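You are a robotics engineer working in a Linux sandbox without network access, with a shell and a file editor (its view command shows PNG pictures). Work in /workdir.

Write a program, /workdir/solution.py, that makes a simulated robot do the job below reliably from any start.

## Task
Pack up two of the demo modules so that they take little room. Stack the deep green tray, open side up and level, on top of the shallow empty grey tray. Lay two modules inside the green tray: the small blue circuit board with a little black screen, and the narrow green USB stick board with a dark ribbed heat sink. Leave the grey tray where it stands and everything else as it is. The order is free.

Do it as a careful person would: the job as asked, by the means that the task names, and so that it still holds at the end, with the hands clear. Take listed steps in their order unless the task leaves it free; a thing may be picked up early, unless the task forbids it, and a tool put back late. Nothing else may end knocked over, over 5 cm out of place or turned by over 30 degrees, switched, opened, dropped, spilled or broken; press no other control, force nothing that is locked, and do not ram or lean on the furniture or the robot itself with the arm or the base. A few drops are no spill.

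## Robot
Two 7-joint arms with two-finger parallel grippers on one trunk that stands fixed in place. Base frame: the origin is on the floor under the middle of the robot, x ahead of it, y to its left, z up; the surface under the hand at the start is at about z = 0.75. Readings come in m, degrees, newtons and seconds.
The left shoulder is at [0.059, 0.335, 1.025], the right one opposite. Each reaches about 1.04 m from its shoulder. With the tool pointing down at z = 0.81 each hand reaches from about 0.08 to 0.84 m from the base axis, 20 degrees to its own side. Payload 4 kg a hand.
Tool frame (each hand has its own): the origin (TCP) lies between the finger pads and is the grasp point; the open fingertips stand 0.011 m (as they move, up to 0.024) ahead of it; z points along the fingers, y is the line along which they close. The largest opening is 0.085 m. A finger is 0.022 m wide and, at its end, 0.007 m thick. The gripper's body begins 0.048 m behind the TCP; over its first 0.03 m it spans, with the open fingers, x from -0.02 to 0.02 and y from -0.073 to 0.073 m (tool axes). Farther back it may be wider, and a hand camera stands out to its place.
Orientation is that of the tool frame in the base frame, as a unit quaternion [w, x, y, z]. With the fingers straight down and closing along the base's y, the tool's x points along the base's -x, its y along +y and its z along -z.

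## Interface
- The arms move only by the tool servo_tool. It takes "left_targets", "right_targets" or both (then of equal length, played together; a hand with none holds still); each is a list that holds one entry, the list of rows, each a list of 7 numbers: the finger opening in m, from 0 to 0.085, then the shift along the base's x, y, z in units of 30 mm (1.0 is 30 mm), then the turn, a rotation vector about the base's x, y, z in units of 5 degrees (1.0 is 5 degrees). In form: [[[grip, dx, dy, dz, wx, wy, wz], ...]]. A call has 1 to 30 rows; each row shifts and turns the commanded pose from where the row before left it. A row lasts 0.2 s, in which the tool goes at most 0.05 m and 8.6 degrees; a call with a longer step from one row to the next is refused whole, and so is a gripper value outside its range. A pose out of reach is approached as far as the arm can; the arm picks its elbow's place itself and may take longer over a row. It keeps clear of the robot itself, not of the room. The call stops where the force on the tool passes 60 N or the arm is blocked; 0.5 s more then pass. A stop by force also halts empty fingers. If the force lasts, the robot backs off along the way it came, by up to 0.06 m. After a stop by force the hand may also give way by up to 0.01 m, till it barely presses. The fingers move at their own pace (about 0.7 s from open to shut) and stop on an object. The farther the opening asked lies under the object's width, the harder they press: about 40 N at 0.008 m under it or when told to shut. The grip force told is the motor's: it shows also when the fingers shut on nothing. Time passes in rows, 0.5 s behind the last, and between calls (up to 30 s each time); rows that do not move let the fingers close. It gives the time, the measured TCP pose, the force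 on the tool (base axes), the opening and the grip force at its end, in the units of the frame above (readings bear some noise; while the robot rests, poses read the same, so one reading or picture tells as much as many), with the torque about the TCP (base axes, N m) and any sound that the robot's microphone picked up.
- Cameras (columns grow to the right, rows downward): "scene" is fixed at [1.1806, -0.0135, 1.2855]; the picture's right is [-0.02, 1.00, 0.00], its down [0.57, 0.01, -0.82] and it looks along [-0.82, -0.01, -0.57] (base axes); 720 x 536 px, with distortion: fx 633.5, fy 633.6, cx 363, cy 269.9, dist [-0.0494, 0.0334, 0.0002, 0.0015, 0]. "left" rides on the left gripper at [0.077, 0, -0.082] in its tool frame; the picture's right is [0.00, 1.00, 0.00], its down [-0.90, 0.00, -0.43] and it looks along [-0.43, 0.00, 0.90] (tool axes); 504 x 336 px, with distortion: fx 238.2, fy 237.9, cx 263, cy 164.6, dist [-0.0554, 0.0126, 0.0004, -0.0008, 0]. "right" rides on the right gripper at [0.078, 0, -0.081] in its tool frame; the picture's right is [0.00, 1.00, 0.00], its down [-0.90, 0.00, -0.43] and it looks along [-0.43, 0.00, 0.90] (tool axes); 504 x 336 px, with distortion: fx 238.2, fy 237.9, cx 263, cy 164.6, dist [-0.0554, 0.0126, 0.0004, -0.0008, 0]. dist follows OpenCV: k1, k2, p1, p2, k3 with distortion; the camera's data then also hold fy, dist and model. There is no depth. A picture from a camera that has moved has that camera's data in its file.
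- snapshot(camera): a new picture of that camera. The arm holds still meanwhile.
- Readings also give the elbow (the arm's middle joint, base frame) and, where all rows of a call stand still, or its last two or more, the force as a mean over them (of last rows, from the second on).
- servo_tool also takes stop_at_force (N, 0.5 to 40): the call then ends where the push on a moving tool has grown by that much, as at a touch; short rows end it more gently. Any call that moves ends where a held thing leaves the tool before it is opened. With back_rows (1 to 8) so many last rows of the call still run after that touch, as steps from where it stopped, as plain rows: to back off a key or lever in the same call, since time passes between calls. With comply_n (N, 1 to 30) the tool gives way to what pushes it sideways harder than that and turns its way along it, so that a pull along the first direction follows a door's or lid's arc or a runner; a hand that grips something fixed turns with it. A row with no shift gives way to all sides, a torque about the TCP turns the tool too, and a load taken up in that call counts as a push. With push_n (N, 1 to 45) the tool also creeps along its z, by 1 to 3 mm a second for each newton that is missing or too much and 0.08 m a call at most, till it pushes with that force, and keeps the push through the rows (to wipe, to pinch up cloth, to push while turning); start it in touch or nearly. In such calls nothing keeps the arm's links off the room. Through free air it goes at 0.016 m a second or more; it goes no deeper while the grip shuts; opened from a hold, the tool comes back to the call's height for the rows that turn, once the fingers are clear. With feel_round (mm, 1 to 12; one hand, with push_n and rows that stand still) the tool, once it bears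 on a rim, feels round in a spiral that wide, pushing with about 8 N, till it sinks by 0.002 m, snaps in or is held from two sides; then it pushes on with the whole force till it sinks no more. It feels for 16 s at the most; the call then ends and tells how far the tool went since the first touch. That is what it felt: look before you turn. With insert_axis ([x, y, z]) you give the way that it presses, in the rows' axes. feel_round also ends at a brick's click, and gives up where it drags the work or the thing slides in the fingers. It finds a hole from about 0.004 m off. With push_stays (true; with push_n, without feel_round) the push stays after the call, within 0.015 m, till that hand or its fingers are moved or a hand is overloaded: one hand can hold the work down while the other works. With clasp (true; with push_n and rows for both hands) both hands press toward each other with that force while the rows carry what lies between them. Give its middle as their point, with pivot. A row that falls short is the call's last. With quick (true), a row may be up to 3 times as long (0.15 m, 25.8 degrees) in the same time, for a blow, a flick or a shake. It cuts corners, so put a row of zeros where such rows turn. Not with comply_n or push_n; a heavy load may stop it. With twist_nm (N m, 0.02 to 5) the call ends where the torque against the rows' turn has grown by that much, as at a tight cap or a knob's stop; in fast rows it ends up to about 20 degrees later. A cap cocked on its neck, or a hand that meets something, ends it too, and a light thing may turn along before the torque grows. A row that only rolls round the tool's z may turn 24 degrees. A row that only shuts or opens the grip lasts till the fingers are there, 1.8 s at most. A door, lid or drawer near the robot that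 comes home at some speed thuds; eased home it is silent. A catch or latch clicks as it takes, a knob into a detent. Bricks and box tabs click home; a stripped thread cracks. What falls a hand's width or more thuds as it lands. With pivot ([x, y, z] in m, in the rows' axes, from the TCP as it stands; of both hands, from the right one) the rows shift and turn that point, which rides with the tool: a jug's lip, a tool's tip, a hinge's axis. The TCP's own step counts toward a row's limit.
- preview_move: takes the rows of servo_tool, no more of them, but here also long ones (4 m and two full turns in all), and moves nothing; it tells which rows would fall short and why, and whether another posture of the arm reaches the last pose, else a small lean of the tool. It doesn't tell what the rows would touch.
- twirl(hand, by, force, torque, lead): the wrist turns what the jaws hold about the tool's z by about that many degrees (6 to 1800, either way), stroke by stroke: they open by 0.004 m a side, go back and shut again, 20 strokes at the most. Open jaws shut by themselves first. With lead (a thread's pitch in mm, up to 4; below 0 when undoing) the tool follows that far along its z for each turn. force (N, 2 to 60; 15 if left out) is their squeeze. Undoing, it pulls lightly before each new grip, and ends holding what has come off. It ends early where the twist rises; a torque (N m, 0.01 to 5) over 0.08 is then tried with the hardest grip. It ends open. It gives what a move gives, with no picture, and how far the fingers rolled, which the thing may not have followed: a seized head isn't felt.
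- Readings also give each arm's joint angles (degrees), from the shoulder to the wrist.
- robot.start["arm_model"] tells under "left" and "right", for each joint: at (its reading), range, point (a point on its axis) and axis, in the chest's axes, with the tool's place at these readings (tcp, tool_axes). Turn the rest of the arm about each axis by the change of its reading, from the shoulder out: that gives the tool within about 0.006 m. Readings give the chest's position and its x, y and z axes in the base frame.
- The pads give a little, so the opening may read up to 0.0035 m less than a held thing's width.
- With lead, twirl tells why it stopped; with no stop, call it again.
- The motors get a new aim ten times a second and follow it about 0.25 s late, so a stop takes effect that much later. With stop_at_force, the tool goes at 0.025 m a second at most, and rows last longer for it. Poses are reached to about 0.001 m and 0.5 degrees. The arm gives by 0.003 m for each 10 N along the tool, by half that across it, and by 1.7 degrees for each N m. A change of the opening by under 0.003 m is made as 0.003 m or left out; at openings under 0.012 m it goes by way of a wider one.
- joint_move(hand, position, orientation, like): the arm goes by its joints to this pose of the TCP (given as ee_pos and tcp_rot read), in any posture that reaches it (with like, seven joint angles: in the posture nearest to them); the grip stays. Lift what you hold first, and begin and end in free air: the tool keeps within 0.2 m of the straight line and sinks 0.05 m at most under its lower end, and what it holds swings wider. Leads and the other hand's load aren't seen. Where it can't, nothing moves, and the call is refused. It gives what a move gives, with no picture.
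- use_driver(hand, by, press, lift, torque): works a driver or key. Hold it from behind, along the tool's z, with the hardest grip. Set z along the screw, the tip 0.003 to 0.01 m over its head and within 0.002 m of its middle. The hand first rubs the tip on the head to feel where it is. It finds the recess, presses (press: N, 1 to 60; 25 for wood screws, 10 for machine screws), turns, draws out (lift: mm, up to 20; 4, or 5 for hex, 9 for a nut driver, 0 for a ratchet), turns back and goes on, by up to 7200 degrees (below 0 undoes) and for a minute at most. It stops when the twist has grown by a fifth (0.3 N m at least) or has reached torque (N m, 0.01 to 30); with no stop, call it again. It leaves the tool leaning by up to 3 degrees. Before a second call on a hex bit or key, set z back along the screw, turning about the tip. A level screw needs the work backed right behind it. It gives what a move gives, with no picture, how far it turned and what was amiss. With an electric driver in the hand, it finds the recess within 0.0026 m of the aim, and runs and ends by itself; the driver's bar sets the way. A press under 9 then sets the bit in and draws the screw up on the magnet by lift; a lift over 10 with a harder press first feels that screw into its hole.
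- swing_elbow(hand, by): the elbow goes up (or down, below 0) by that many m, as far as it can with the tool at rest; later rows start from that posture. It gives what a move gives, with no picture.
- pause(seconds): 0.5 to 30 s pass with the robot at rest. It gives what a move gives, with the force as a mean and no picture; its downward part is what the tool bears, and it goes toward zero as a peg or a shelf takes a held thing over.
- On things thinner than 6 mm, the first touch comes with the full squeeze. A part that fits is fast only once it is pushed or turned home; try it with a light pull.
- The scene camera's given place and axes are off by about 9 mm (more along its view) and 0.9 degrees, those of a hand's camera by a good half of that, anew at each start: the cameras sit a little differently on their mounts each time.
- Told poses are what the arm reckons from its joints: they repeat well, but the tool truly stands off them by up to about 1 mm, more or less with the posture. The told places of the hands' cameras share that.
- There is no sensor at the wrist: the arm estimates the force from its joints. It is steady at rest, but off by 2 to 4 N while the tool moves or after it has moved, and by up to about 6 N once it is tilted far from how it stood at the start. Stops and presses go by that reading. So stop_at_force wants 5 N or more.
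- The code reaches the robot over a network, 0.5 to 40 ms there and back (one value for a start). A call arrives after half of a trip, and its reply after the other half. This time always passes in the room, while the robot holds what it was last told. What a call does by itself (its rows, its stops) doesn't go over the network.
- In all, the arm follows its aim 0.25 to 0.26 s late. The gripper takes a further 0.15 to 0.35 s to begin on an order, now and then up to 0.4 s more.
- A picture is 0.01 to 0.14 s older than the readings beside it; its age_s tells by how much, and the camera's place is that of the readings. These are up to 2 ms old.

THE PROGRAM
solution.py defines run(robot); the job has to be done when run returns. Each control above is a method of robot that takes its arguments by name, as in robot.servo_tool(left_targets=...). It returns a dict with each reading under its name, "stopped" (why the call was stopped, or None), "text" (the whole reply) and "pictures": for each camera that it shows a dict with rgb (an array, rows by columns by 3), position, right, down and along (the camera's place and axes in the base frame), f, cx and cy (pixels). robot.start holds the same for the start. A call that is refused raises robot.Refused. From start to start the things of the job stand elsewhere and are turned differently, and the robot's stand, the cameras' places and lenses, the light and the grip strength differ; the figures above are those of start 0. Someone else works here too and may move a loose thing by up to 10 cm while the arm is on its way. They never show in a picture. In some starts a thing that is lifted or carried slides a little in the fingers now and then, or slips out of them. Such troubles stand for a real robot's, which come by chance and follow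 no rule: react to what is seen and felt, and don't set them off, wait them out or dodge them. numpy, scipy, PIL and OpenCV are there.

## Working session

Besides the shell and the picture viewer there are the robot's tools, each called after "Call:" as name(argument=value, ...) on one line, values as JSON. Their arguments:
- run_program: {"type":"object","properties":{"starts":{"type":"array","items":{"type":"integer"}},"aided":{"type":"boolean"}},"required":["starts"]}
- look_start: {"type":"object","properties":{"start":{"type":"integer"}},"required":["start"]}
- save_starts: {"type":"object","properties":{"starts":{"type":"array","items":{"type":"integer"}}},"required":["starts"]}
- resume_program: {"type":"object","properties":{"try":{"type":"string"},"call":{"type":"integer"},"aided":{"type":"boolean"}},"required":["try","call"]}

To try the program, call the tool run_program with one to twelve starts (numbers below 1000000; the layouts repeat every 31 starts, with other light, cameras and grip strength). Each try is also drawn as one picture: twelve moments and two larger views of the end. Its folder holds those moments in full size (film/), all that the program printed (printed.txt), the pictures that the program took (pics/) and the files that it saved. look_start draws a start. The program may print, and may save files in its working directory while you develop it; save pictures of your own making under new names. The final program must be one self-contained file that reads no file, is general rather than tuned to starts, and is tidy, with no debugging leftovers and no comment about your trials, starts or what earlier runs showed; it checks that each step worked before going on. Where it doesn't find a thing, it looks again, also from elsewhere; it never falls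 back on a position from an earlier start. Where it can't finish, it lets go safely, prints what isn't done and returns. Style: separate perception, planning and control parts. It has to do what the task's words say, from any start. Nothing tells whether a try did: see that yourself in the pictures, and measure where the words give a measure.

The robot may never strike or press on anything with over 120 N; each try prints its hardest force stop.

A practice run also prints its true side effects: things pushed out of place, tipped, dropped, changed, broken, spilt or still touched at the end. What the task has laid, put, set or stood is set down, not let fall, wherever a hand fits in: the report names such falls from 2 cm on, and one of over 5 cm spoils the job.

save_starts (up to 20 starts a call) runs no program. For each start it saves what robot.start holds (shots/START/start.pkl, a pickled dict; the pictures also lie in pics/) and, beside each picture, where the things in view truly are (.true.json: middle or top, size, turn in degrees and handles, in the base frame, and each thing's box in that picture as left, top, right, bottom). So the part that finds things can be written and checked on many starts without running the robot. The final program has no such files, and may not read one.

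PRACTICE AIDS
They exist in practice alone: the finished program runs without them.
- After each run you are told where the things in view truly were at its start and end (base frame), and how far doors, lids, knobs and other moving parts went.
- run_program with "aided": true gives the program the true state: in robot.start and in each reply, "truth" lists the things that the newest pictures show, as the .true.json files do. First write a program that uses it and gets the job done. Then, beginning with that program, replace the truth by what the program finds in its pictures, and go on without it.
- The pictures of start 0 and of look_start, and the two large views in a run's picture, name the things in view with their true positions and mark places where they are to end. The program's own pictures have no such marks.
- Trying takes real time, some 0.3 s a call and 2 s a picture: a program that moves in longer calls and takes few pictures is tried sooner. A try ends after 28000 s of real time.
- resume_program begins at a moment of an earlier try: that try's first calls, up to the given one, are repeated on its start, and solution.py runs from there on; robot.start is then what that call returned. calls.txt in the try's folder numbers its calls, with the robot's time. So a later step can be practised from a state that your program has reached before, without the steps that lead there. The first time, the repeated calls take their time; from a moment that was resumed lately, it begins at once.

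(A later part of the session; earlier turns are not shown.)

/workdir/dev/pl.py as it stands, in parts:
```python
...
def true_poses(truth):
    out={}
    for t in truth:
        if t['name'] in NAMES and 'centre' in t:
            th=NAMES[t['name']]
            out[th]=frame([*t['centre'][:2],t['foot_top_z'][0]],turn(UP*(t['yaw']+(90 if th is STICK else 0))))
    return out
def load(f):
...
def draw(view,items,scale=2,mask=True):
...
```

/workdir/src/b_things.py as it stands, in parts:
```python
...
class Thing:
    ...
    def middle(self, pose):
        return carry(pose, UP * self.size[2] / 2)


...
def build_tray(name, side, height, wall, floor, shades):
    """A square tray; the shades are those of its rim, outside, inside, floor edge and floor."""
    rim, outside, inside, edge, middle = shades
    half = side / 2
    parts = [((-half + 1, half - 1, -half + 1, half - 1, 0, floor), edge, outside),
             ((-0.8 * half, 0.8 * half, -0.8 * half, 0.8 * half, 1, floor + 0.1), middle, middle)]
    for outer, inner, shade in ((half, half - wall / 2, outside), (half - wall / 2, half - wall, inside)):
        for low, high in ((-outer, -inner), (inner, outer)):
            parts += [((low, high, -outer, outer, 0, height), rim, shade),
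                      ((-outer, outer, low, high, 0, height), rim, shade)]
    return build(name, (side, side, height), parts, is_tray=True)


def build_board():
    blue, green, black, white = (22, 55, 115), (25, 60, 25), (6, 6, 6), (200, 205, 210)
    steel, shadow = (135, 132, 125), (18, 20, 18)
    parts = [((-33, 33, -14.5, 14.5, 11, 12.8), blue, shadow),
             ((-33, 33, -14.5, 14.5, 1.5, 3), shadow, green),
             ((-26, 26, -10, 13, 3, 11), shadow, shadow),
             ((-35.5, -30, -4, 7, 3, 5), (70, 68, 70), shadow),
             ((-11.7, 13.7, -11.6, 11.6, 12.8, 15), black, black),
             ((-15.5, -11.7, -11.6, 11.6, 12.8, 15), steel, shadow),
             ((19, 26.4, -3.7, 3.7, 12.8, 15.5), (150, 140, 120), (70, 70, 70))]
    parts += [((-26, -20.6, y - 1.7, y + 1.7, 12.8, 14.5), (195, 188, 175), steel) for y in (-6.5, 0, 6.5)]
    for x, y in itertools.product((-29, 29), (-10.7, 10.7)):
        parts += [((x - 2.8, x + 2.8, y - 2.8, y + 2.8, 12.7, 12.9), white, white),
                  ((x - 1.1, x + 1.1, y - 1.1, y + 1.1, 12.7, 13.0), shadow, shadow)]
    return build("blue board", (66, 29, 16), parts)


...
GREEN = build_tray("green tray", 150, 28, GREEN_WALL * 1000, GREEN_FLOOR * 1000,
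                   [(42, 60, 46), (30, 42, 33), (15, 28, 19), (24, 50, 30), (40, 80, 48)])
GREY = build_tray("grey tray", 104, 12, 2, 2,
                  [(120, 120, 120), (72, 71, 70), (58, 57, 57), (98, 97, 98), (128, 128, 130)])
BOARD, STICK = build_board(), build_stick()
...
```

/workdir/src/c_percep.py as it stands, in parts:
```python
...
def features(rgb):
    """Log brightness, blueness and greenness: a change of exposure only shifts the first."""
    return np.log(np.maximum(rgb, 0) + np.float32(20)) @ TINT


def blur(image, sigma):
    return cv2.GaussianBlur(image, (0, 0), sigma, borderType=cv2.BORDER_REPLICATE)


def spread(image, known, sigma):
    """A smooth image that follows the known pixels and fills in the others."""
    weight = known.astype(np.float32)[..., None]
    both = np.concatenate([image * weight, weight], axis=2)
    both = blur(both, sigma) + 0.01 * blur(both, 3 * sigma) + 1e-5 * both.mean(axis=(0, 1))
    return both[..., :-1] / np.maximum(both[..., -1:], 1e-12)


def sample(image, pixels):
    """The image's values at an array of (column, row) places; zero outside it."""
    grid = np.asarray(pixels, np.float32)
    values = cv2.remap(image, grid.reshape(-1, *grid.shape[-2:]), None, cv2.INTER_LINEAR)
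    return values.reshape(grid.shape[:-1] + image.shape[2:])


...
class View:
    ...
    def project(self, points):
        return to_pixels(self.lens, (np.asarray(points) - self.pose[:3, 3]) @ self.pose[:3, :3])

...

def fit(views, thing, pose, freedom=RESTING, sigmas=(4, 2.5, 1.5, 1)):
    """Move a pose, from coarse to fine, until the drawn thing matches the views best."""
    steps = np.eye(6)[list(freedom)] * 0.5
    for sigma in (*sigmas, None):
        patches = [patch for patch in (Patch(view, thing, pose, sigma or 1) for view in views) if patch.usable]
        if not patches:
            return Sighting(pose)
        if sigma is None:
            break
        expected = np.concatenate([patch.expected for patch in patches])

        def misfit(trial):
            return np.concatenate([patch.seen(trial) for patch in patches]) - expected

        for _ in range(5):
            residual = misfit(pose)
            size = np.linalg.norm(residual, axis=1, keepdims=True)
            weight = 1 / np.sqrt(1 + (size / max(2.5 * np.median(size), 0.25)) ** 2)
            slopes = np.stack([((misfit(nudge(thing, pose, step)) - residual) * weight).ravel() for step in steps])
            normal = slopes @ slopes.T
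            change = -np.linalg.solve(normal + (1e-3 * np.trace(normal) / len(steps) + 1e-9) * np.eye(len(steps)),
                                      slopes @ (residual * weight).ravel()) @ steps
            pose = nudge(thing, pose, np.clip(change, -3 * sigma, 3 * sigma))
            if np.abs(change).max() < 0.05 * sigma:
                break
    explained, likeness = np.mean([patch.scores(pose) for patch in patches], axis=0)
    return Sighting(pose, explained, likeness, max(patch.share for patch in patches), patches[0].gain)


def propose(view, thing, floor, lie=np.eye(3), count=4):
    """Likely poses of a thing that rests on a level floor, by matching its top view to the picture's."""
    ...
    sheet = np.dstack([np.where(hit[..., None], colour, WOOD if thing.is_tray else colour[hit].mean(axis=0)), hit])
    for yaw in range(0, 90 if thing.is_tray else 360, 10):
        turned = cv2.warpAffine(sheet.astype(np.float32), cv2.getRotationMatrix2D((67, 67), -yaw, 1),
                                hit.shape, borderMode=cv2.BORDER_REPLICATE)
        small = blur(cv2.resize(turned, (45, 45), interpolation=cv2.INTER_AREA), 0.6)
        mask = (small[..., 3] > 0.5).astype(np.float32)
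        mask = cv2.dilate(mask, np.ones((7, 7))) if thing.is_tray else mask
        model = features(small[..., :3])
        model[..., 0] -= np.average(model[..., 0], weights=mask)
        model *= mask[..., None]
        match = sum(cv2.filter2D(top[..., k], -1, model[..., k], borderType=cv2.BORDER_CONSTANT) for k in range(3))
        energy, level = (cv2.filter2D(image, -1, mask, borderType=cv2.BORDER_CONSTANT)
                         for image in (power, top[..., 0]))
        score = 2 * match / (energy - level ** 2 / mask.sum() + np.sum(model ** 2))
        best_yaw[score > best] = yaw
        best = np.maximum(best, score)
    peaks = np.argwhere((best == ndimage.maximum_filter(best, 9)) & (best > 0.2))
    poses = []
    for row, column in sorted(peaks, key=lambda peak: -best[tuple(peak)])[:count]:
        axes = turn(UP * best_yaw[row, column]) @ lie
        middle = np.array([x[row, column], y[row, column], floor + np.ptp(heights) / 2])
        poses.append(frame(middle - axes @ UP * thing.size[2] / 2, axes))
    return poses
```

```bash
cd /workdir && cat dev/collect.py dev/pl.py dev/t_det.py dev/r_det.py
```

```text
import numpy as np, pickle
from collections import namedtuple
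from scipy.spatial.transform import Rotation as Rot
UP=np.array([0,0,1.])
def R_of(q): return Rot.from_quat([q[1],q[2],q[3],q[0]]).as_matrix()
def tool(head,tilt):
    h=np.radians(head); t=np.radians(tilt)
    u=np.array([np.cos(h),np.sin(h),0]); z=np.sin(t)*u-np.cos(t)*UP; x=np.cos(t)*u+np.sin(t)*UP
    return np.column_stack([x,np.cross(z,x),z])
def wrap(a,p=360): return (a+p/2)%p-p/2
class Arm:
    def __init__(s,robot,h,log):
        s.robot=robot; s.h=h; s.r=r=robot.start; s.p=np.array(r[h+'_ee_pos']); s.R=R_of(r[h+'_tcp_rot']); s.g=0.085; s.log=log
        m=r['arm_model'][h]; s.sh=np.array(m['point'][1])+r['chest position']; s.sign=np.sign(m['axis'][6][2])
    def radial(s,p): return np.degrees(np.arctan2(p[1]-s.sh[1],p[0]-s.sh[0]))
    def over(s,p,R): return np.linalg.norm(p-0.3095*R[:,2]-s.sh)-0.722
    def go(s,p,head,tilt,g=None):
        if g is not None: s.g=g
        y=s.R[:,1]; h0=np.degrees(np.arctan2(y[0],-y[1])); t0=np.degrees(np.arctan2(s.R[2,0],-s.R[2,2]))
        guess=s.radial(s.p)+s.sign*s.r[s.h+'_joint angles'][6]
        h0=guess+wrap(h0-guess); h1=s.radial(p)+wrap(head-s.radial(p))
        n=int(max(1,np.ceil(np.linalg.norm(p-s.p)/0.035),np.ceil(np.hypot(h1-h0,tilt-t0)/7.5)))
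        rows=[]; P,RR=s.p,s.R
        for k in range(1,n+1):
            f=k/n; q=s.p+(p-s.p)*f; R=tool(h0+(h1-h0)*f,t0+(tilt-t0)*f)
            w=q-0.3095*R[:,2]-s.sh; lim=np.sqrt(0.724**2-w[2]**2); d=np.hypot(*w[:2])
            if d>lim: q=q-np.r_[w[:2]/d*(d-lim),0]
            rows.append([float(x) for x in [s.g,*((q-P)/0.03),*(Rot.from_matrix(R@RR.T).as_rotvec(degrees=True)/5)]]); P,RR=q,R
        for i in range(0,n,30):
            s.r=r=s.robot.servo_tool(**{s.h+'_targets':[rows[i:i+30]]})
        s.p,s.R=P,RR
        m=np.array(r[s.h+'_ee_pos']); Rm=R_of(r[s.h+'_tcp_rot'])
        if r['stopped'] or np.linalg.norm(m-s.p)>0.004 or 'out of reach' in r['text']:
            print('SHORT',s.h,p.round(3),head,tilt,(m-s.p).round(3),r[s.h+'_joint angles'],[l for l in r['text'].split('\n') if 'row' in l]); s.p=m; s.R=Rm
    def look(s,T,H=0.22,aim=0.15,head=None):
        if head is None: head=s.radial(T)
        for tilt in range(20,62,3):
            R=tool(head,tilt); ray=R@(np.array([-0.43,0,0.9])-aim*np.array([-0.9,0,-0.43]))
            p=T+ray/ray[2]*H-R@[0.077,0,-0.082]
            if s.over(p,R)<-0.03: break
        return p,head,tilt
    def snap(s,tag,c=None):
        r=s.robot.snapshot(camera=c or s.h)
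        s.log.append(dict(tag=tag,cam=c or s.h,pic=r['pictures'][c or s.h],truth=r['truth'],read={k:v for k,v in s.r.items() if k.startswith(s.h) or k=='t'})); return r
def run(robot):
    log=[]; T={}
    def upd(r,tag=''):
        for t in r.get('truth') or []:
            if 'centre' in t:
                if t['name'] in T and np.linalg.norm(np.array(T[t['name']]['centre'])-t['centre'])>0.004: print('MOVED',tag,t['name'],T[t['name']]['centre'],T[t['name']]['yaw'],t['centre'],t['yaw'])
                T[t['name']]=t
    upd(robot.start)
    arms=[Arm(robot,h,log) for h in ('left','right')]
    for c in ('left','right','scene'):
        log.append(dict(tag='start',cam=c,pic=robot.start['pictures'][c],truth=robot.start['truth'],read={k:v for k,v in robot.start.items() if k.startswith(c) or k=='t'}))
    def park(a): a.go(a.sh+[0.36,0.08*np.sign(a.sh[1]),0.02],0,10)
    for a in arms: park(a)
    cur=None
    for name,tag in [('grey plate tray','grey'),('green dice tray','green'),('green stick miner','stick'),('blue signer board','board')]:
        c=np.array(T[name]['centre']); a=min(arms,key=lambda a:np.linalg.norm(a.sh-c))
        if cur is not None and cur is not a: park(cur)
        cur=a
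        p,h,t=a.look(c,0.22 if tag=='board' else 0.25); a.go(p,h,t,0.085); upd(a.snap(tag+' look'),tag+' look')
        if tag=='board':
            u=np.array([np.cos(np.radians(h)),np.sin(np.radians(h)),0]); v=np.cross(UP,u)
            for d in [0.035*v,-0.03*u,-0.035*v,0.03*u]:
                a.go(p+d,h,t); upd(a.snap('stereo'),'stereo')
        c=np.array(T[name]['centre'])
        h=a.radial(c)+np.random.uniform(-25,25)
        for t in range(0,55,5):
            R=tool(h,t); p=c+[0,0,0.06 if tag!='board' else 0.07]-0.02*R[:,2]
            if a.over(p,R)<0: break
        a.go(p,h,t,np.random.choice([0.025,0.045,0.06])); upd(a.snap(tag+' near'),tag+' near')
        a.go(a.p+[0,0,0.0],h,t)
        print(tag,a.h,a.r['t'],a.r[a.h+'_joint angles'],a.r[a.h+'_elbow'])
    park(cur); upd(cur.snap('end','scene'),'end')
    pickle.dump(log,open('log.pkl','wb'))
import os,sys,pickle,glob,time
sys.path.insert(0,'dev'); from pm import pm
for _f in sorted(glob.glob('src/[a-d]*.py')): exec(compile(open(_f).read(),_f,'exec'))
NAMES={'blue signer board':BOARD,'green stick miner':STICK,'green dice tray':GREEN,'grey plate tray':GREY}
def true_poses(truth):
    out={}
    for t in truth:
        if t['name'] in NAMES and 'centre' in t:
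            th=NAMES[t['name']]
            out[th]=frame([*t['centre'][:2],t['foot_top_z'][0]],turn(UP*(t['yaw']+(90 if th is STICK else 0))))
    return out
def load(f):
    log=pickle.load(open(f,'rb')); M={'scene':np.eye(4)}; G={}
    for cam in ('left','right','scene'):
        es=[e for e in log if e['cam']==cam]; G[cam]=white_balance(es[0]['pic']['rgb'])
        if cam!='scene': M[cam]=find_mount_error([View(e['pic'],G[cam]) for e in es if e['read'][cam+'_opening']>0.084])
    for e in log:
        c=e['cam']; e['cal']=M[c] is not None and c!='scene'
        e['view']=View(e['pic'],G[c],M[c] if M[c] is not None else np.eye(4),None if c=='scene' else e['read'][c+'_opening'])
    return log
def err(th,p,q):
    return (p[:3,3]-q[:3,3])*1000, wrap(bearing(p[:3,0])-bearing(q[:3,0]),90 if th.is_tray else 360)
def draw(view,items,scale=2,mask=True):
    im=view.rgb.clip(0,255).astype(np.uint8)[...,::-1].copy()
    if mask: im[view.open<0.5]=im[view.open<0.5]//2+np.array([60,0,60],np.uint8)
    im=cv2.resize(im,None,fx=scale,fy=scale,interpolation=cv2.INTER_CUBIC)
    for th,pose,col in items:
        uv=(view.project(carry(pose,corners(th.hull)))+.5)*scale
        for i in range(8):
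            for b in (1,2,4):
                if i&b: cv2.line(im,tuple(uv[i].astype(int).tolist()),tuple(uv[i^b].astype(int).tolist()),col,1)
    return im
import os; os.environ['OMP_NUM_THREADS']='1'; os.environ['OPENBLAS_NUM_THREADS']='1'
exec(open('dev/pl.py').read())
cv2.setNumThreads(1)
WH=[t for t,k in zip((GREEN,GREY,BOARD,STICK),'GYBS') if k in (sys.argv[1] if len(sys.argv)>1 else 'GYBS')]
def one(f):
    rows=[]
    for i,e in enumerate(load(f)):
        if e['tag']=='stereo' or e['tag']=='end': continue
        T=true_poses(e['truth']); v=e['view']
        for th in WH:
            t0=time.time(); P=propose(v,th,TABLE); t1=time.time()
            S=[fit([v],th,p) for p in P]; t2=time.time()
            vis=0
            if th in T:
                pa=Patch(v,th,T[th],1); vis=pa.share if pa.usable else 0
            for k,s in enumerate(S):
                d,a=err(th,s.pose,T[th]) if th in T else (np.ones(3)*999,0)
                rows.append((f,i,e['tag'],e['cam'],e['cal'],th.name,k,vis,d,a,s.explained,s.likeness,s.share,s.gain,t1-t0,t2-t1,s.pose))
            if not S: rows.append((f,i,e['tag'],e['cam'],e['cal'],th.name,-1,vis,np.ones(3)*999,0,0,0,0,0,t1-t0,0,None))
    return rows
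from multiprocessing import Pool
rows=sum(Pool(2).map(one,sorted(glob.glob('data/c*.pkl')),1),[])
old=[r for r in pickle.load(open('dev/det.pkl','rb')) if r[5] not in [t.name for t in WH]]
pickle.dump(rows+old,open('dev/det.pkl','wb'))
import pickle,numpy as np,sys
rows=pickle.load(open('dev/det.pkl','rb'))
np.set_printoptions(precision=2,suppress=True,linewidth=200)
for n in ('green tray','grey tray','blue board','USB stick board'):
    R=[r for r in rows if r[5]==n]
    good=lambda r: np.hypot(*r[8][:2])<(8 if r[4] else 40) and abs(r[9])<12
    print('==',n,'time',np.mean([r[14] for r in R]).round(2),np.mean([r[15] for r in R]).round(2))
    pics={}
    for r in R: pics.setdefault(r[:2],[]).append(r)
    miss=[(k[0][5:-4],k[1],v[0][2],v[0][3],round(float(v[0][7]),2)) for k,v in pics.items() if v[0][7]>0.5 and not any(good(r) for r in v)]
    print(' visible',sum(v[0][7]>0.5 for v in pics.values()),'missed',len(miss),miss[:6])
    G=[max([r for r in v if good(r)],key=lambda r:r[10]+r[11]) for v in pics.values() if any(good(r) for r in v)]
    G=[r for r in G if r[12]>0.4]
    print(' rank',np.bincount([min(r[6] for r in v if good(r)) for v in pics.values() if any(good(r) for r in v)]))
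    print(' good expl',np.percentile([r[10] for r in G],[0,5,20,50]),'like',np.percentile([r[11] for r in G],[0,5,20,50]),'gain',np.percentile([r[13] for r in G],[0,50,100]))
    key={'green tray':'green','grey tray':'grey','blue board':'board','USB stick board':'stick'}[n]
    for kind in ('look','near'):
        C=[r for r in G if r[4] and r[2]==key+' '+kind]
        if C: E=np.array([[*r[8][:2],r[9]] for r in C]); print('  ',kind,len(C),'err mean',E.mean(0),'sd',E.std(0),'max',np.abs(E).max(0))
    Bd=sorted([r for r in R if not good(r) and r[12]>0.3],key=lambda r:-min(r[10],r[11]))[:3]
    for r in Bd: print('   false',r[0][5:-4],r[1],r[2],r[3],'vis %.2f'%r[7],r[8][:2],'%.0f'%r[9],np.array(r[10:14]))
```

View /workdir/dev/m1.png

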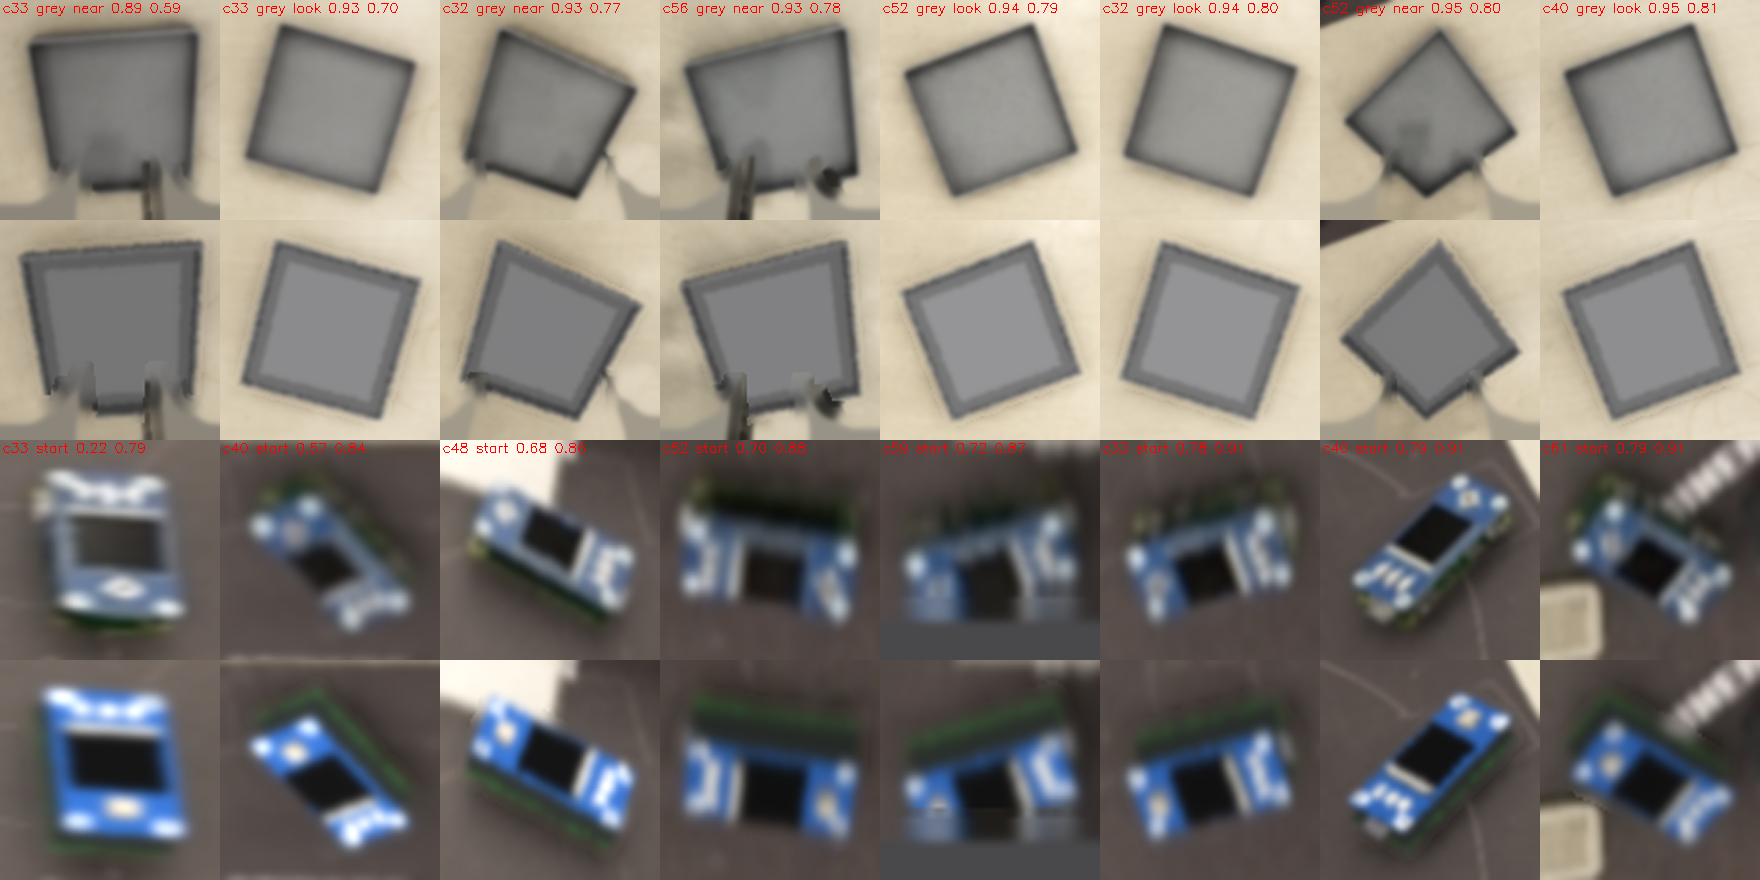

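View /workdir/start0/pics/000_scene.png

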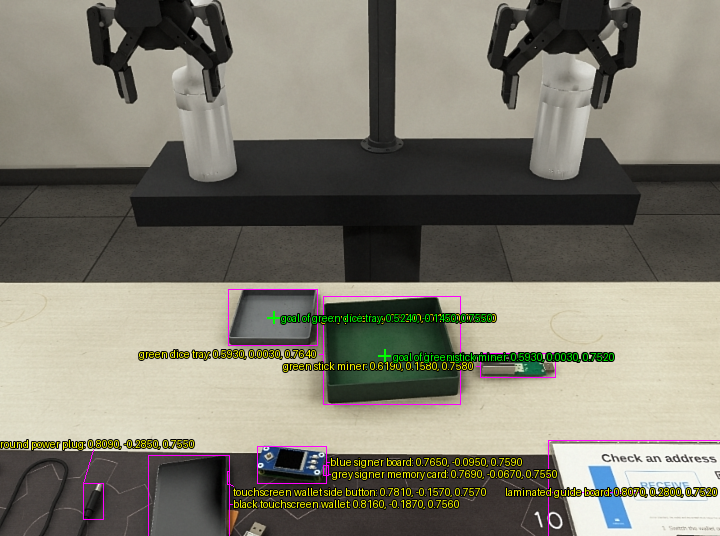

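```bash
cd /workdir && cat dev/v_fit.py dev/pm.py dev/exlib.py; python3 dev/r_det.py
```

```text
exec(open('dev/pl.py').read())
def show(v,th,pose,size=220):
    p=Patch(v,th,pose,1)
    pl=(v.project(carry(pose,p.points))-p.origin)/p.step; ij=np.round(pl).astype(int)
    im=p.image.copy(); ex=p.image.copy()
    ex[ij[:,1],ij[:,0]]=np.exp(p.expected@np.linalg.inv(TINT))-20
    f=lambda a: cv2.resize((255*(a.clip(0,255)/255)**0.8).astype(np.uint8)[...,::-1],(size,size),interpolation=cv2.INTER_CUBIC)
    return np.vstack([f(im),f(ex)])
if __name__=='__main__':
    rows=pickle.load(open('dev/det.pkl','rb')); ims=[]
    good=lambda r: np.hypot(*r[8][:2])<(12 if r[4] else 40) and abs(r[9])<12 and r[12]>0.4
    for th in (GREY,BOARD):
        R=sorted([r for r in rows if r[5]==th.name and good(r)],key=lambda r:r[11] if th is GREY else r[10])[:8]
        for r in R:
            e=load(r[0])[r[1]]; im=show(e['view'],th,r[16]).copy(); cv2.putText(im,'%s %s %.2f %.2f'%(r[0][5:-4],r[2],r[10],r[11]),(2,12),0,0.45,(0,0,255),1); ims.append(im)
    pm(ims,'dev/m1.png',8)
import cv2,numpy as np,sys,glob
def pm(files,out,cols=3,scale=1.0,size=None):
    ims=[]
    for f in files:
        im=cv2.imread(f) if isinstance(f,str) else f
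        if size is None: size=(int(im.shape[1]*scale),int(im.shape[0]*scale))
        im=cv2.resize(im,size,interpolation=cv2.INTER_AREA if size[0]<im.shape[1] else cv2.INTER_CUBIC)
        if isinstance(f,str): cv2.putText(im,f.split('/')[-1][:-4],(5,18),0,0.6,(0,0,255),2)
        ims.append(im)
    while len(ims)%cols: ims.append(np.zeros_like(ims[0]))
    cv2.imwrite(out,np.vstack([np.hstack(ims[i:i+cols]) for i in range(0,len(ims),cols)]))
if __name__=='__main__':
    pm(sys.argv[4:],sys.argv[1],int(sys.argv[2]),float(sys.argv[3]))
import numpy as np, pickle, time
from scipy.spatial.transform import Rotation as Rot
def R_of(q): return Rot.from_quat([q[1],q[2],q[3],q[0]]).as_matrix()
def tool(head,tilt):
    h=np.radians(head); t=np.radians(tilt)
    u=np.array([np.cos(h),np.sin(h),0]); z=np.sin(t)*u-np.cos(t)*np.array([0,0,1.]); x=np.cos(t)*u+np.sin(t)*np.array([0,0,1.])
    return np.column_stack([x,np.cross(z,x),z])
def tip(w): return 0.011+np.sqrt(0.0575**2-(w/2-0.0057)**2)-0.044
def at(corner,head,tilt,w):
    R=tool(head,tilt)
    return np.array(corner)-R@np.array([-0.011*min(1,tilt/45),0,tip(w)])+[0,0,0.011*np.sin(np.radians(tilt))*(1-min(1,tilt/45))],R
class A:
    def __init__(s,robot,h):
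        s.robot=robot; s.h=h; s.r=robot.start; s.p=np.array(s.r[h+'_ee_pos']); s.R=R_of(s.r[h+'_tcp_rot']); s.g=0.085; s.log=[]; s.v=False
    def show(s,tag=''):
        r=s.r;h=s.h; print(tag,'t',r['t'],r[h+'_ee_pos'],'F',r[h+'_ft_force'],'T',r[h+'_torque'],'open',r[h+'_opening'],r[h+'_finger_force'],r['stopped'],[l for l in r['text'].split('\n') if not l.startswith(('left_','right_','t:','chest','left joints','right joints','truth'))])
    def move(s,p,R=None,g=None,step=0.04,**k):
        if R is None: R=s.R
        if g is not None: s.g=g
        rv=Rot.from_matrix(R@s.R.T).as_rotvec(degrees=True); d=np.array(p)-s.p
        n=int(min(30,max(1,np.ceil(np.linalg.norm(d)/step),np.ceil(np.linalg.norm(rv)/8))))
        rows=[[float(x) for x in [s.g,*(d/n/0.03),*(rv/n/5)]]]*n
        s.r=r=s.robot.servo_tool(**{s.h+'_targets':[rows]},**k)
        s.p=np.array(p,float); s.R=R
        m=np.array(r[s.h+'_ee_pos'])
        if r['stopped'] or np.linalg.norm(m-s.p)>0.004:
            s.show('SHORT %s'%(m-s.p).round(4)); s.p=m; s.R=R_of(r[s.h+'_tcp_rot'])
        elif s.v: s.show('ok %s'%(m-s.p).round(4))
        return r
    def grip(s,g,n=5):
        s.g=g; s.r=s.robot.servo_tool(**{s.h+'_targets':[[[g,0,0,0,0,0,0]]*n]})
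    def snap(s,c=None):
        r=s.robot.snapshot(camera=c or s.h); r['read']=s.r; s.log.append(r); s.tr=r.get('truth'); return r
    def T(s,name):
        for t in (s.r.get('truth') or []):
            if t['name']==name and 'centre' in t: return t
    def flip(s):
        s.move(s.p,tool(-90 if s.h=="left" else 90,0)); s.move(s.p,tool(0,0))
def brief(t): return None if t is None else (t['centre'],t['yaw'],t['tilt'],t['foot_top_z'])
== green tray time 0.06 0.26
 visible 58 missed 1 [('c40', 7, 'stick look', 'left', 0.66)]
 rank [66  1]
 good expl [0.67 0.94 0.96 0.97] like [0.54 0.91 0.94 0.95] gain [0.75 1.03 1.38]
   look 8 err mean [ 0.19  0.84 -0.01] sd [1.5  1.28 0.24] max [3.09 3.01 0.4 ]
   near 8 err mean [ 0.08  0.36 -0.02] sd [0.96 0.87 0.47] max [1.9  2.21 0.9 ]
   false c47 3 grey look right vis 0.58 [-1.3   2.01] 12 [0.92 0.89 0.54 1.03]
   false c40 7 stick look left vis 0.66 [ 0.03 -0.51] 13 [0.87 0.86 0.66 0.98]
   false c32 8 stick near left vis 0.47 [-18.93   9.  ] -18 [0.93 0.86 0.5  0.7 ]
== grey tray time 0.09 0.28
 visible 44 missed 6 [('c31', 0, 'start', 'left', 0.95), ('c31', 6, 'green near', 'left', 0.73), ('c33', 5, 'green look', 'right', 0.71), ('c40', 2, 'start', 'scene', 1.0), ('c48', 5, 'green look', 'left', 0.87), ('c52', 2, 'start', 'scene', 1.0)]
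 rank [33  4  4  1]
 good expl [0.84 0.89 0.93 0.95] like [0.59 0.76 0.81 0.84] gain [0.74 1.01 1.26]
   look 5 err mean [1.89 1.39 0.25] sd [1.55 0.94 0.38] max [3.8  2.15 0.6 ]
   near 5 err mean [2.75 1.   0.21] sd [1.65 1.24 0.29] max [4.29 2.44 0.5 ]
   false c47 6 green near right vis 0.27 [-7.44  5.47] -24 [0.8  0.55 0.31 0.79]
   false c59 0 start left vis 0.32 [362.66 255.09] 0 [0.81 0.42 0.33 0.48]
   false c31 0 start left vis 0.95 [274.95 628.8 ] 0 [0.95 0.38 0.34 0.4 ]
== blue board time 0.66 0.18
 visible 37 missed 1 [('c59', 2, 'start', 'scene', 0.86)]
 rank [37]
 good expl [0.22 0.66 0.79 0.87] like [0.79 0.86 0.91 0.93] gain [0.88 1.15 1.95]
   look 9 err mean [0.76 0.31 0.01] sd [1.12 1.16 0.25] max [2.78 2.37 0.56]
   near 9 err mean [ 0.56 -0.02  0.03] sd [1.03 1.14 0.26] max [2.01 2.21 0.47]
   false c59 1 start right vis 0.00 [-175.91 -938.34] 155 [0.53 0.49 0.68 1.24]
   false c59 14 board near left vis 0.95 [-14.93  41.79] 3 [0.49 0.59 0.4  1.47]
   false c32 9 board look right vis 0.98 [  42.43 -132.57] 80 [0.53 0.49 0.92 0.57]
== USB stick board time 0.41 0.17
 visible 51 missed 3 [('c47', 5, 'green look', 'right', 0.56), ('c48', 6, 'green near', 'left', 0.74), ('c61', 2, 'start', 'scene', 0.75)]
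 rank [48  0  2]
 good expl [0.6  0.67 0.85 0.91] like [0.72 0.74 0.81 0.91] gain [0.73 1.07 1.66]
   look 10 err mean [-0.06  1.61 -0.2 ] sd [1.21 0.95 0.18] max [2.26 3.35 0.49]
   near 10 err mean [0.61 0.23 1.75] sd [1.28 1.8  0.6 ] max [2.64 3.94 3.  ]
   false c52 14 board near left vis 0.00 [  43.59 -260.63] -48 [0.71 0.66 0.34 0.47]
   false c59 8 stick near left vis 0.78 [ 0.15 35.92] -177 [0.58 0.77 0.62 1.58]
   false c47 1 start right vis 0.46 [  35.07 -247.32] 113 [0.58 0.81 0.32 0.47]
```

```bash
cd /workdir && cat > dev/v_miss.py <<'E'
exec(open('dev/pl.py').read())
ims=[]
for f,i,th in [(40,2,GREY),(52,2,GREY),(31,0,GREY),(48,5,GREY),(59,2,BOARD),(61,2,STICK)]:
    e=load('data/c%d.pkl'%f)[i]; v=e['view']; T=true_poses(e['truth'])
    P=propose(v,th,TABLE)
    im=draw(v,[(th,p,(0,0,255)) for p in P]+[(th,T[th],(0,255,0))],1)
    ims.append(cv2.resize(im,(600,430)))
pm(ims,'dev/m1.png',3)
E
python3 dev/v_miss.py
```

```text
(no output)
```

View /workdir/dev/m1.png

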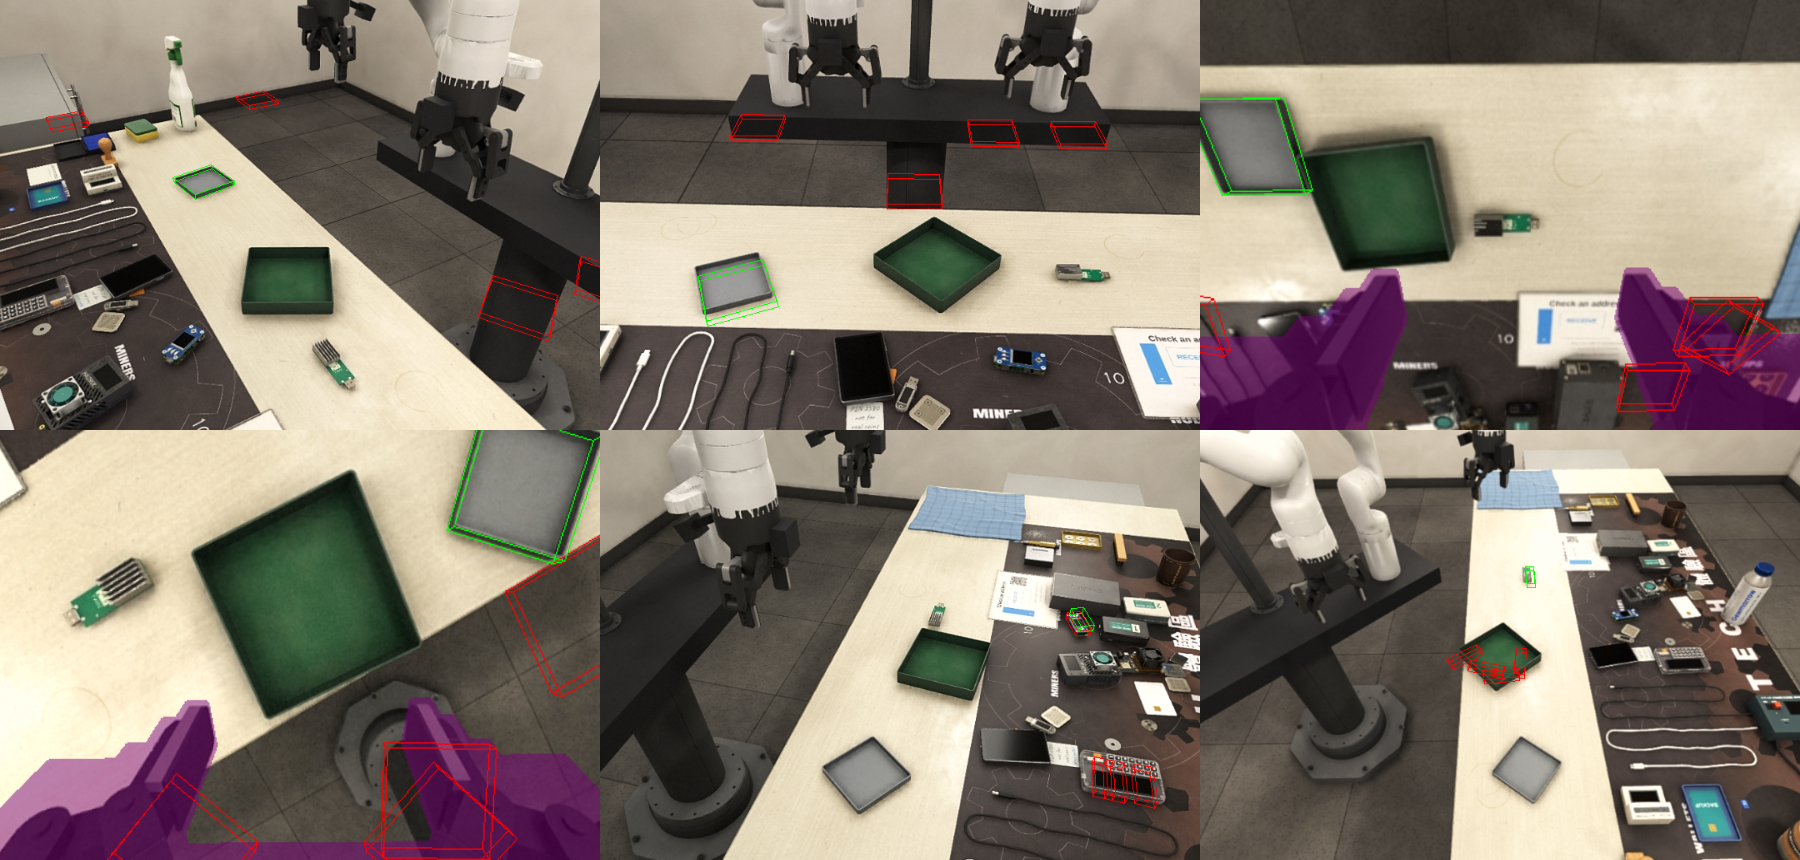

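```bash
cd /workdir && python3 - <<'E'
import re
s=open('src/b_things.py').read()
old=s[s.index("    parts = [((-half + 1"):s.index("    for outer, inner, shade")]
new='''    parts = [((-half + 1, half - 1, -half + 1, half - 1, 0, floor), edge, outside)]
    for share, inset in ((0.4, 0.1), (0.75, 0.2), (1.0, 0.35)):
        shade, inner = np.add(edge, share * np.subtract(middle, edge)), half * (1 - inset)
        parts += [((-inner, inner, -inner, inner, 1, floor + inset), shade, shade)]
'''
s=s.replace(old,new)
s=s.replace("[(120, 120, 120), (72, 71, 70), (58, 57, 57), (98, 97, 98), (128, 128, 130)]","[(120, 120, 120), (72, 71, 70), (58, 57, 57), (88, 87, 88), (130, 130, 132)]")
s=s.replace("(15, 28, 19), (24, 50, 30), (40, 80, 48)","(15, 28, 19), (21, 44, 27), (41, 82, 49)")
s=s.replace("(22, 55, 115), (25, 60, 25), (6, 6, 6)","(28, 58, 112), (20, 42, 18), (6, 6, 6)").replace("(135, 132, 125), (18, 20, 18)","(135, 132, 125), (13, 15, 13)")
open('src/b_things.py','w').write(s)
s=open('src/c_percep.py').read()
s=s.replace('''        model[..., 0] -= np.average(model[..., 0], weights=mask)
''','''        usual = np.average(model[..., 0], weights=mask)
        model[..., 0] -= usual
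''')
s=s.replace('''        score = 2 * match / (energy - level ** 2 / mask.sum() + np.sum(model ** 2))
''','''        off_level = np.maximum(np.abs(level / mask.sum() - usual) - 0.35, 0)
        score = 2 * match / (energy - level ** 2 / mask.sum() + np.sum(model ** 2) + 4 * mask.sum() * off_level ** 2)
''')
s=s.replace("sigmas=(4, 2.5, 1.5, 1)","sigmas=(4, 4, 2.5, 1.5, 1)")
open('src/c_percep.py','w').write(s)
E
python3 dev/t_det.py && python3 dev/r_det.py
```

```text
== green tray time 0.06 0.3
 visible 58 missed 0 []
 rank [70]
 good expl [0.93 0.95 0.96 0.97] like [0.88 0.92 0.95 0.95] gain [0.75 1.01 1.39]
   look 8 err mean [ 0.19  0.84 -0.02] sd [1.49 1.27 0.25] max [3.06 3.   0.39]
   near 8 err mean [ 0.01  0.38 -0.02] sd [0.93 0.84 0.45] max [1.74 2.18 0.88]
   false c32 8 stick near left vis 0.47 [-18.26   8.92] -17 [0.93 0.86 0.5  0.69]
   false c40 6 green near right vis 0.86 [-226.88    6.9 ] 24 [0.85 0.23 0.42 0.41]
   false c48 2 start scene vis 1.00 [-157.49  801.07] 4 [0.3  0.22 1.   1.56]
== grey tray time 0.09 0.27
 visible 44 missed 0 []
 rank [48  1  2  2]
 good expl [0.85 0.9  0.93 0.95] like [0.61 0.79 0.84 0.86] gain [0.75 1.01 1.26]
   look 5 err mean [1.88 1.34 0.13] sd [1.55 0.94 0.34] max [3.77 2.11 0.56]
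   near 5 err mean [2.64 1.   0.18] sd [1.7  1.22 0.33] max [4.17 2.37 0.54]
   false c31 2 start scene vis 1.00 [-12.22 749.  ] 4 [0.46 0.52 0.8  1.29]
   false c48 0 start left vis 0.31 [ 85.43 821.29] 42 [0.46 0.32 0.39 1.16]
   false c59 2 start scene vis 1.00 [222.11 861.18] 40 [0.69 0.3  1.   1.05]
== blue board time 0.62 0.2
 visible 37 missed 1 [('c59', 2, 'start', 'scene', 0.86)]
 rank [37]
 good expl [0.33 0.68 0.8  0.9 ] like [0.81 0.87 0.91 0.95] gain [0.86 1.13 2.15]
   look 9 err mean [0.77 0.33 0.09] sd [1.1  1.15 0.27] max [2.76 2.39 0.68]
   near 9 err mean [0.58 0.   0.13] sd [1.02 1.14 0.27] max [2.01 2.25 0.56]
   false c56 0 start left vis 0.86 [-0.39 -0.64] 176 [0.79 0.83 0.87 1.16]
   false c59 14 board near left vis 0.95 [-14.82  41.92] 2 [0.55 0.62 0.39 1.4 ]
   false c32 9 board look right vis 0.98 [  42.56 -132.46] 81 [0.57 0.52 0.92 0.56]
== USB stick board time 0.39 0.19
 visible 51 missed 3 [('c47', 5, 'green look', 'right', 0.56), ('c48', 6, 'green near', 'left', 0.74), ('c61', 2, 'start', 'scene', 0.75)]
 rank [48  1  1]
 good expl [0.6  0.67 0.85 0.91] like [0.72 0.74 0.81 0.92] gain [0.73 1.07 1.66]
   look 10 err mean [-0.05  1.6  -0.23] sd [1.2  0.96 0.2 ] max [2.24 3.33 0.61]
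   near 10 err mean [0.56 0.18 1.51] sd [1.32 1.79 0.7 ] max [2.65 3.9  3.06]
   false c56 3 grey look right vis 0.00 [  12.15 -264.73] -8 [0.67 0.6  0.72 0.55]
   false c48 8 stick near left vis 0.78 [-0.28 36.1 ] -175 [0.59 0.78 0.62 1.48]
   false c59 8 stick near left vis 0.78 [ 0.24 35.92] -177 [0.58 0.76 0.64 1.57]
```

```bash
cd /workdir && cat > src/d_stereo.py <<'E'


def raised_points(views, middle, radius=0.22, cell=0.0015):
    """Points of edges and patterns that stand above the table round a place, from several views.

    Each column over the table gets the height at which the views' fine detail agrees best.
    """
    side = np.arange(-radius, radius, cell)
    x, y = np.meshgrid(middle[0] + side, middle[1] + side)
    heights = TABLE + np.arange(-0.012, 0.10, 0.002)
    details = []
    for view in views:
        level = features(view.rgb)[..., :1]
        shown = view.open > 0.99
        detail = (spread(level, shown, 0.8) - spread(level, shown, 2.5))[..., 0]
        details.append(np.dstack([detail, cv2.erode(view.open, np.ones((5, 5)))]))
    agreement = []
    for z in heights:
        layer = np.dstack([x, y, np.full_like(x, z)]).astype(np.float32)
        taken = np.array([sample(detail, view.project(layer)) for view, detail in zip(views, details)])
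        shown = taken[..., 1] > 0.99
        values, count = taken[..., 0] * shown, shown.sum(axis=0).astype(np.float32)
        energy = np.sum(values ** 2, axis=0)
        shared = (values.sum(axis=0) ** 2 - energy) / np.maximum(count - 1, 1)
        agreement.append(blur(shared * (count >= 4), 1.5) / (blur(energy, 1.5) + 0.002))
    agreement = np.array(agreement)
    z, sure = heights[agreement.argmax(axis=0)], agreement.max(axis=0) > 0.6
    return x, y, z, agreement.max(axis=0)
E
cat > dev/t_st.py <<'E'
exec(open('dev/pl.py').read())
ims=[]
for f in sys.argv[1:]:
    L=load('data/c%s.pkl'%f); es=[e for e in L if e['tag'] in('board look','stereo')]
    T=true_poses(es[0]['truth']); V=[e['view'] for e in es]
    t0=time.time(); x,y,z,a=raised_points(V,T[BOARD][:3,3]); print(time.time()-t0)
    top=sample(V[0].rgb,V[0].project(np.dstack([x,y,z*0+TABLE+0.01]))).clip(0,255).astype(np.uint8)[...,::-1]
    c=cv2.applyColorMap(((z-TABLE+0.01)/0.07*255).clip(0,255).astype(np.uint8),cv2.COLORMAP_JET); c[a<0.6]=0
    ims+=[cv2.resize(top,(560,560)),cv2.resize(c,(560,560),interpolation=0)]
    s=z[a>0.6]; print(f,np.round(np.percentile(s-TABLE,[5,10,25,50,90,99,100]),3))
pm(ims[0::2]+ims[1::2],'dev/m2.png',3)
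E
python3 dev/t_st.py 47 59 52
```

```text
0.951347827911377
47 [-0.002  0.     0.002  0.014  0.042  0.044  0.052]
0.901928186416626
59 [-0.004 -0.004  0.     0.006  0.036  0.04   0.046]
0.9718079566955566
52 [-0.006 -0.004 -0.002  0.     0.014  0.026  0.034]
```

View /workdir/dev/m2.png

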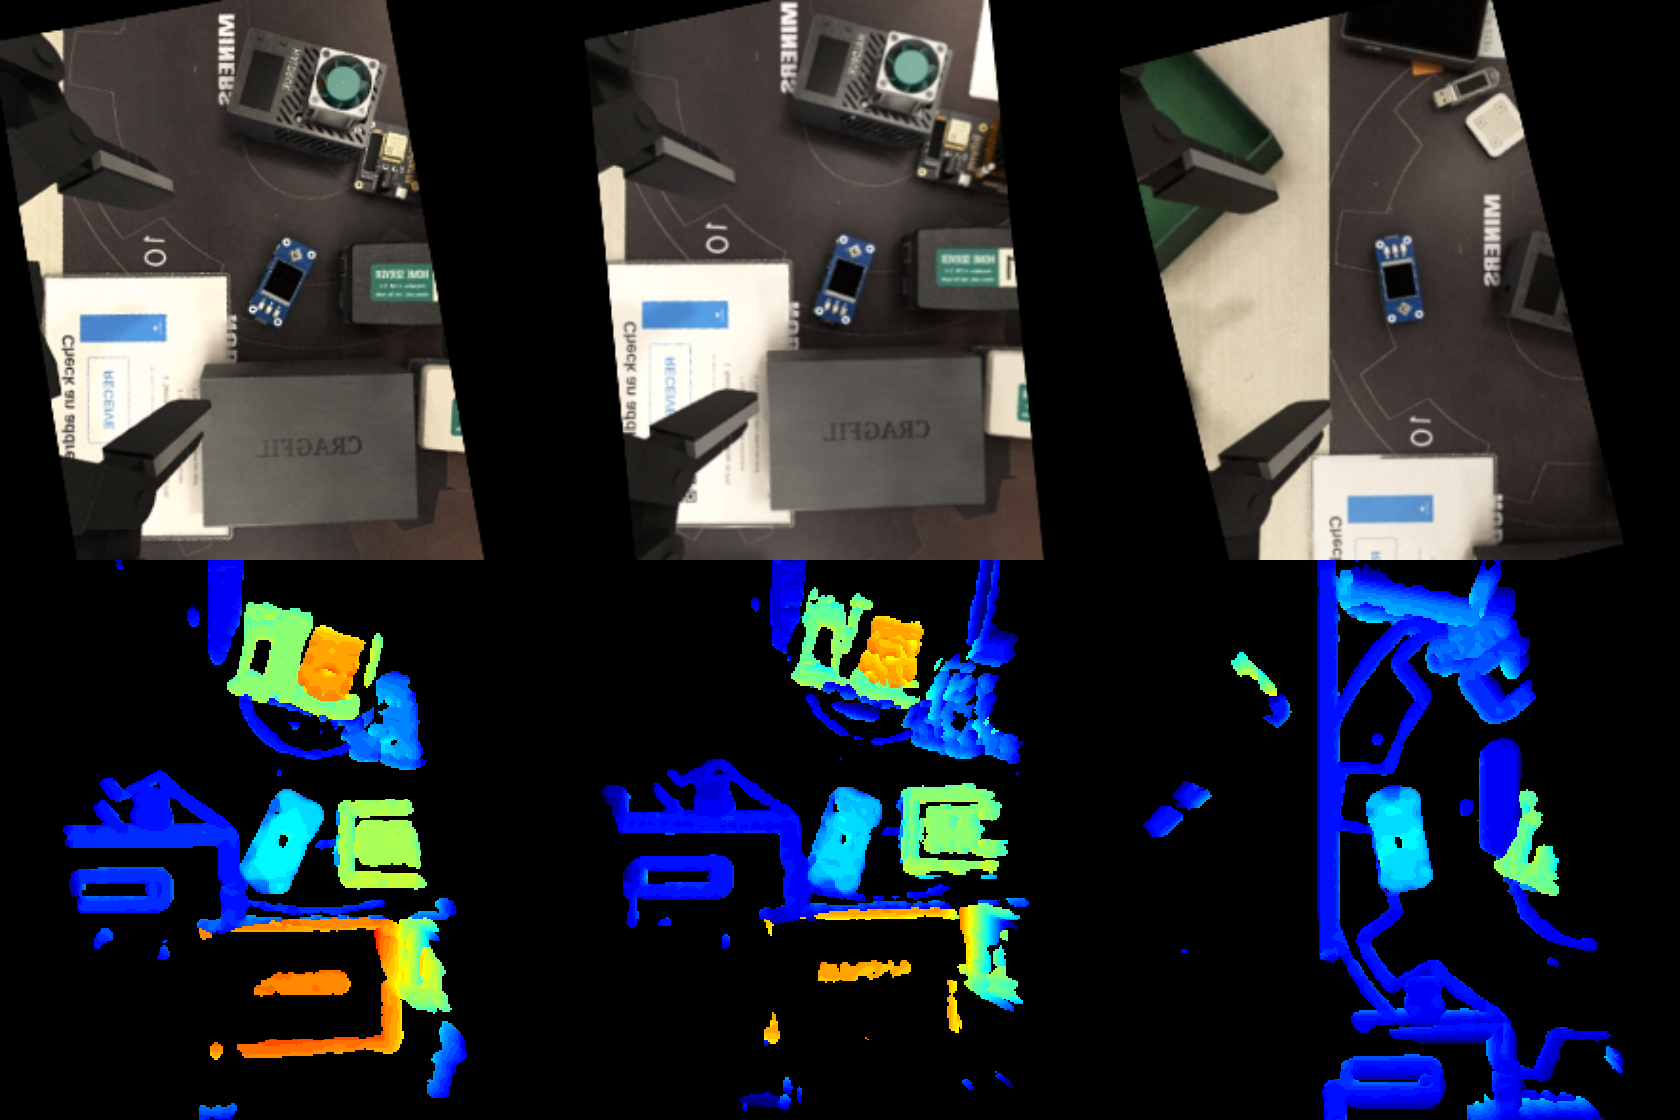

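```bash
cd /workdir && cat > src/d_stereo.py <<'E'


def raised_points(views, middle, radius=0.22, cell=0.0015):
    """Points of edges and patterns that stand above the table round a place, from several views.

    Each column over the table gets the height at which the views' edges agree best.
    """
    side = np.arange(-radius, radius, cell)
    x, y = np.meshgrid(middle[0] + side, middle[1] + side)
    heights = TABLE + np.arange(-0.012, 0.10, 0.002)
    images = [np.dstack([blur(features(view.rgb)[..., 0], 0.9), cv2.erode(view.open, np.ones((7, 7)))])
              for view in views]
    agreement, strength = [], []
    for z in heights:
        layer = np.dstack([x, y, np.full_like(x, z)])
        taken = np.array([sample(image, view.project(layer)) for view, image in zip(views, images)])
        shown = (taken[..., 1] > 0.99).astype(np.float32)
        count = shown.sum(axis=0)
        slopes = np.array(np.gradient(taken[..., 0], axis=(1, 2))) * shown * (count >= 4) / np.maximum(count, 1)
        energy = np.sum(slopes ** 2, axis=(0, 1)) * count
        shared = (np.sum(slopes.sum(axis=1) ** 2, axis=0) * count - energy) / np.maximum(count - 1, 1)
        agreement.append(blur(shared, 1.5) / (blur(energy, 1.5) + 0.0001))
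        strength.append(shared)
    best = np.argmax(agreement, axis=0)
    agreement, strength = (np.take_along_axis(np.array(one), best[None], 0)[0] for one in (agreement, strength))
    sure = (agreement > 0.6) & (strength > 0.4 * ndimage.maximum_filter(strength, 5))
    return x, y, heights[best], agreement*sure
E
python3 dev/t_st.py 47 59 52
```

```text
0.9697628021240234
47 [-0.006 -0.002  0.     0.01   0.042  0.05   0.098]
0.9016098976135254
59 [-0.008 -0.004  0.     0.01   0.038  0.072  0.098]
0.9961926937103271
52 [-0.01  -0.006 -0.002  0.     0.022  0.054  0.098]
```

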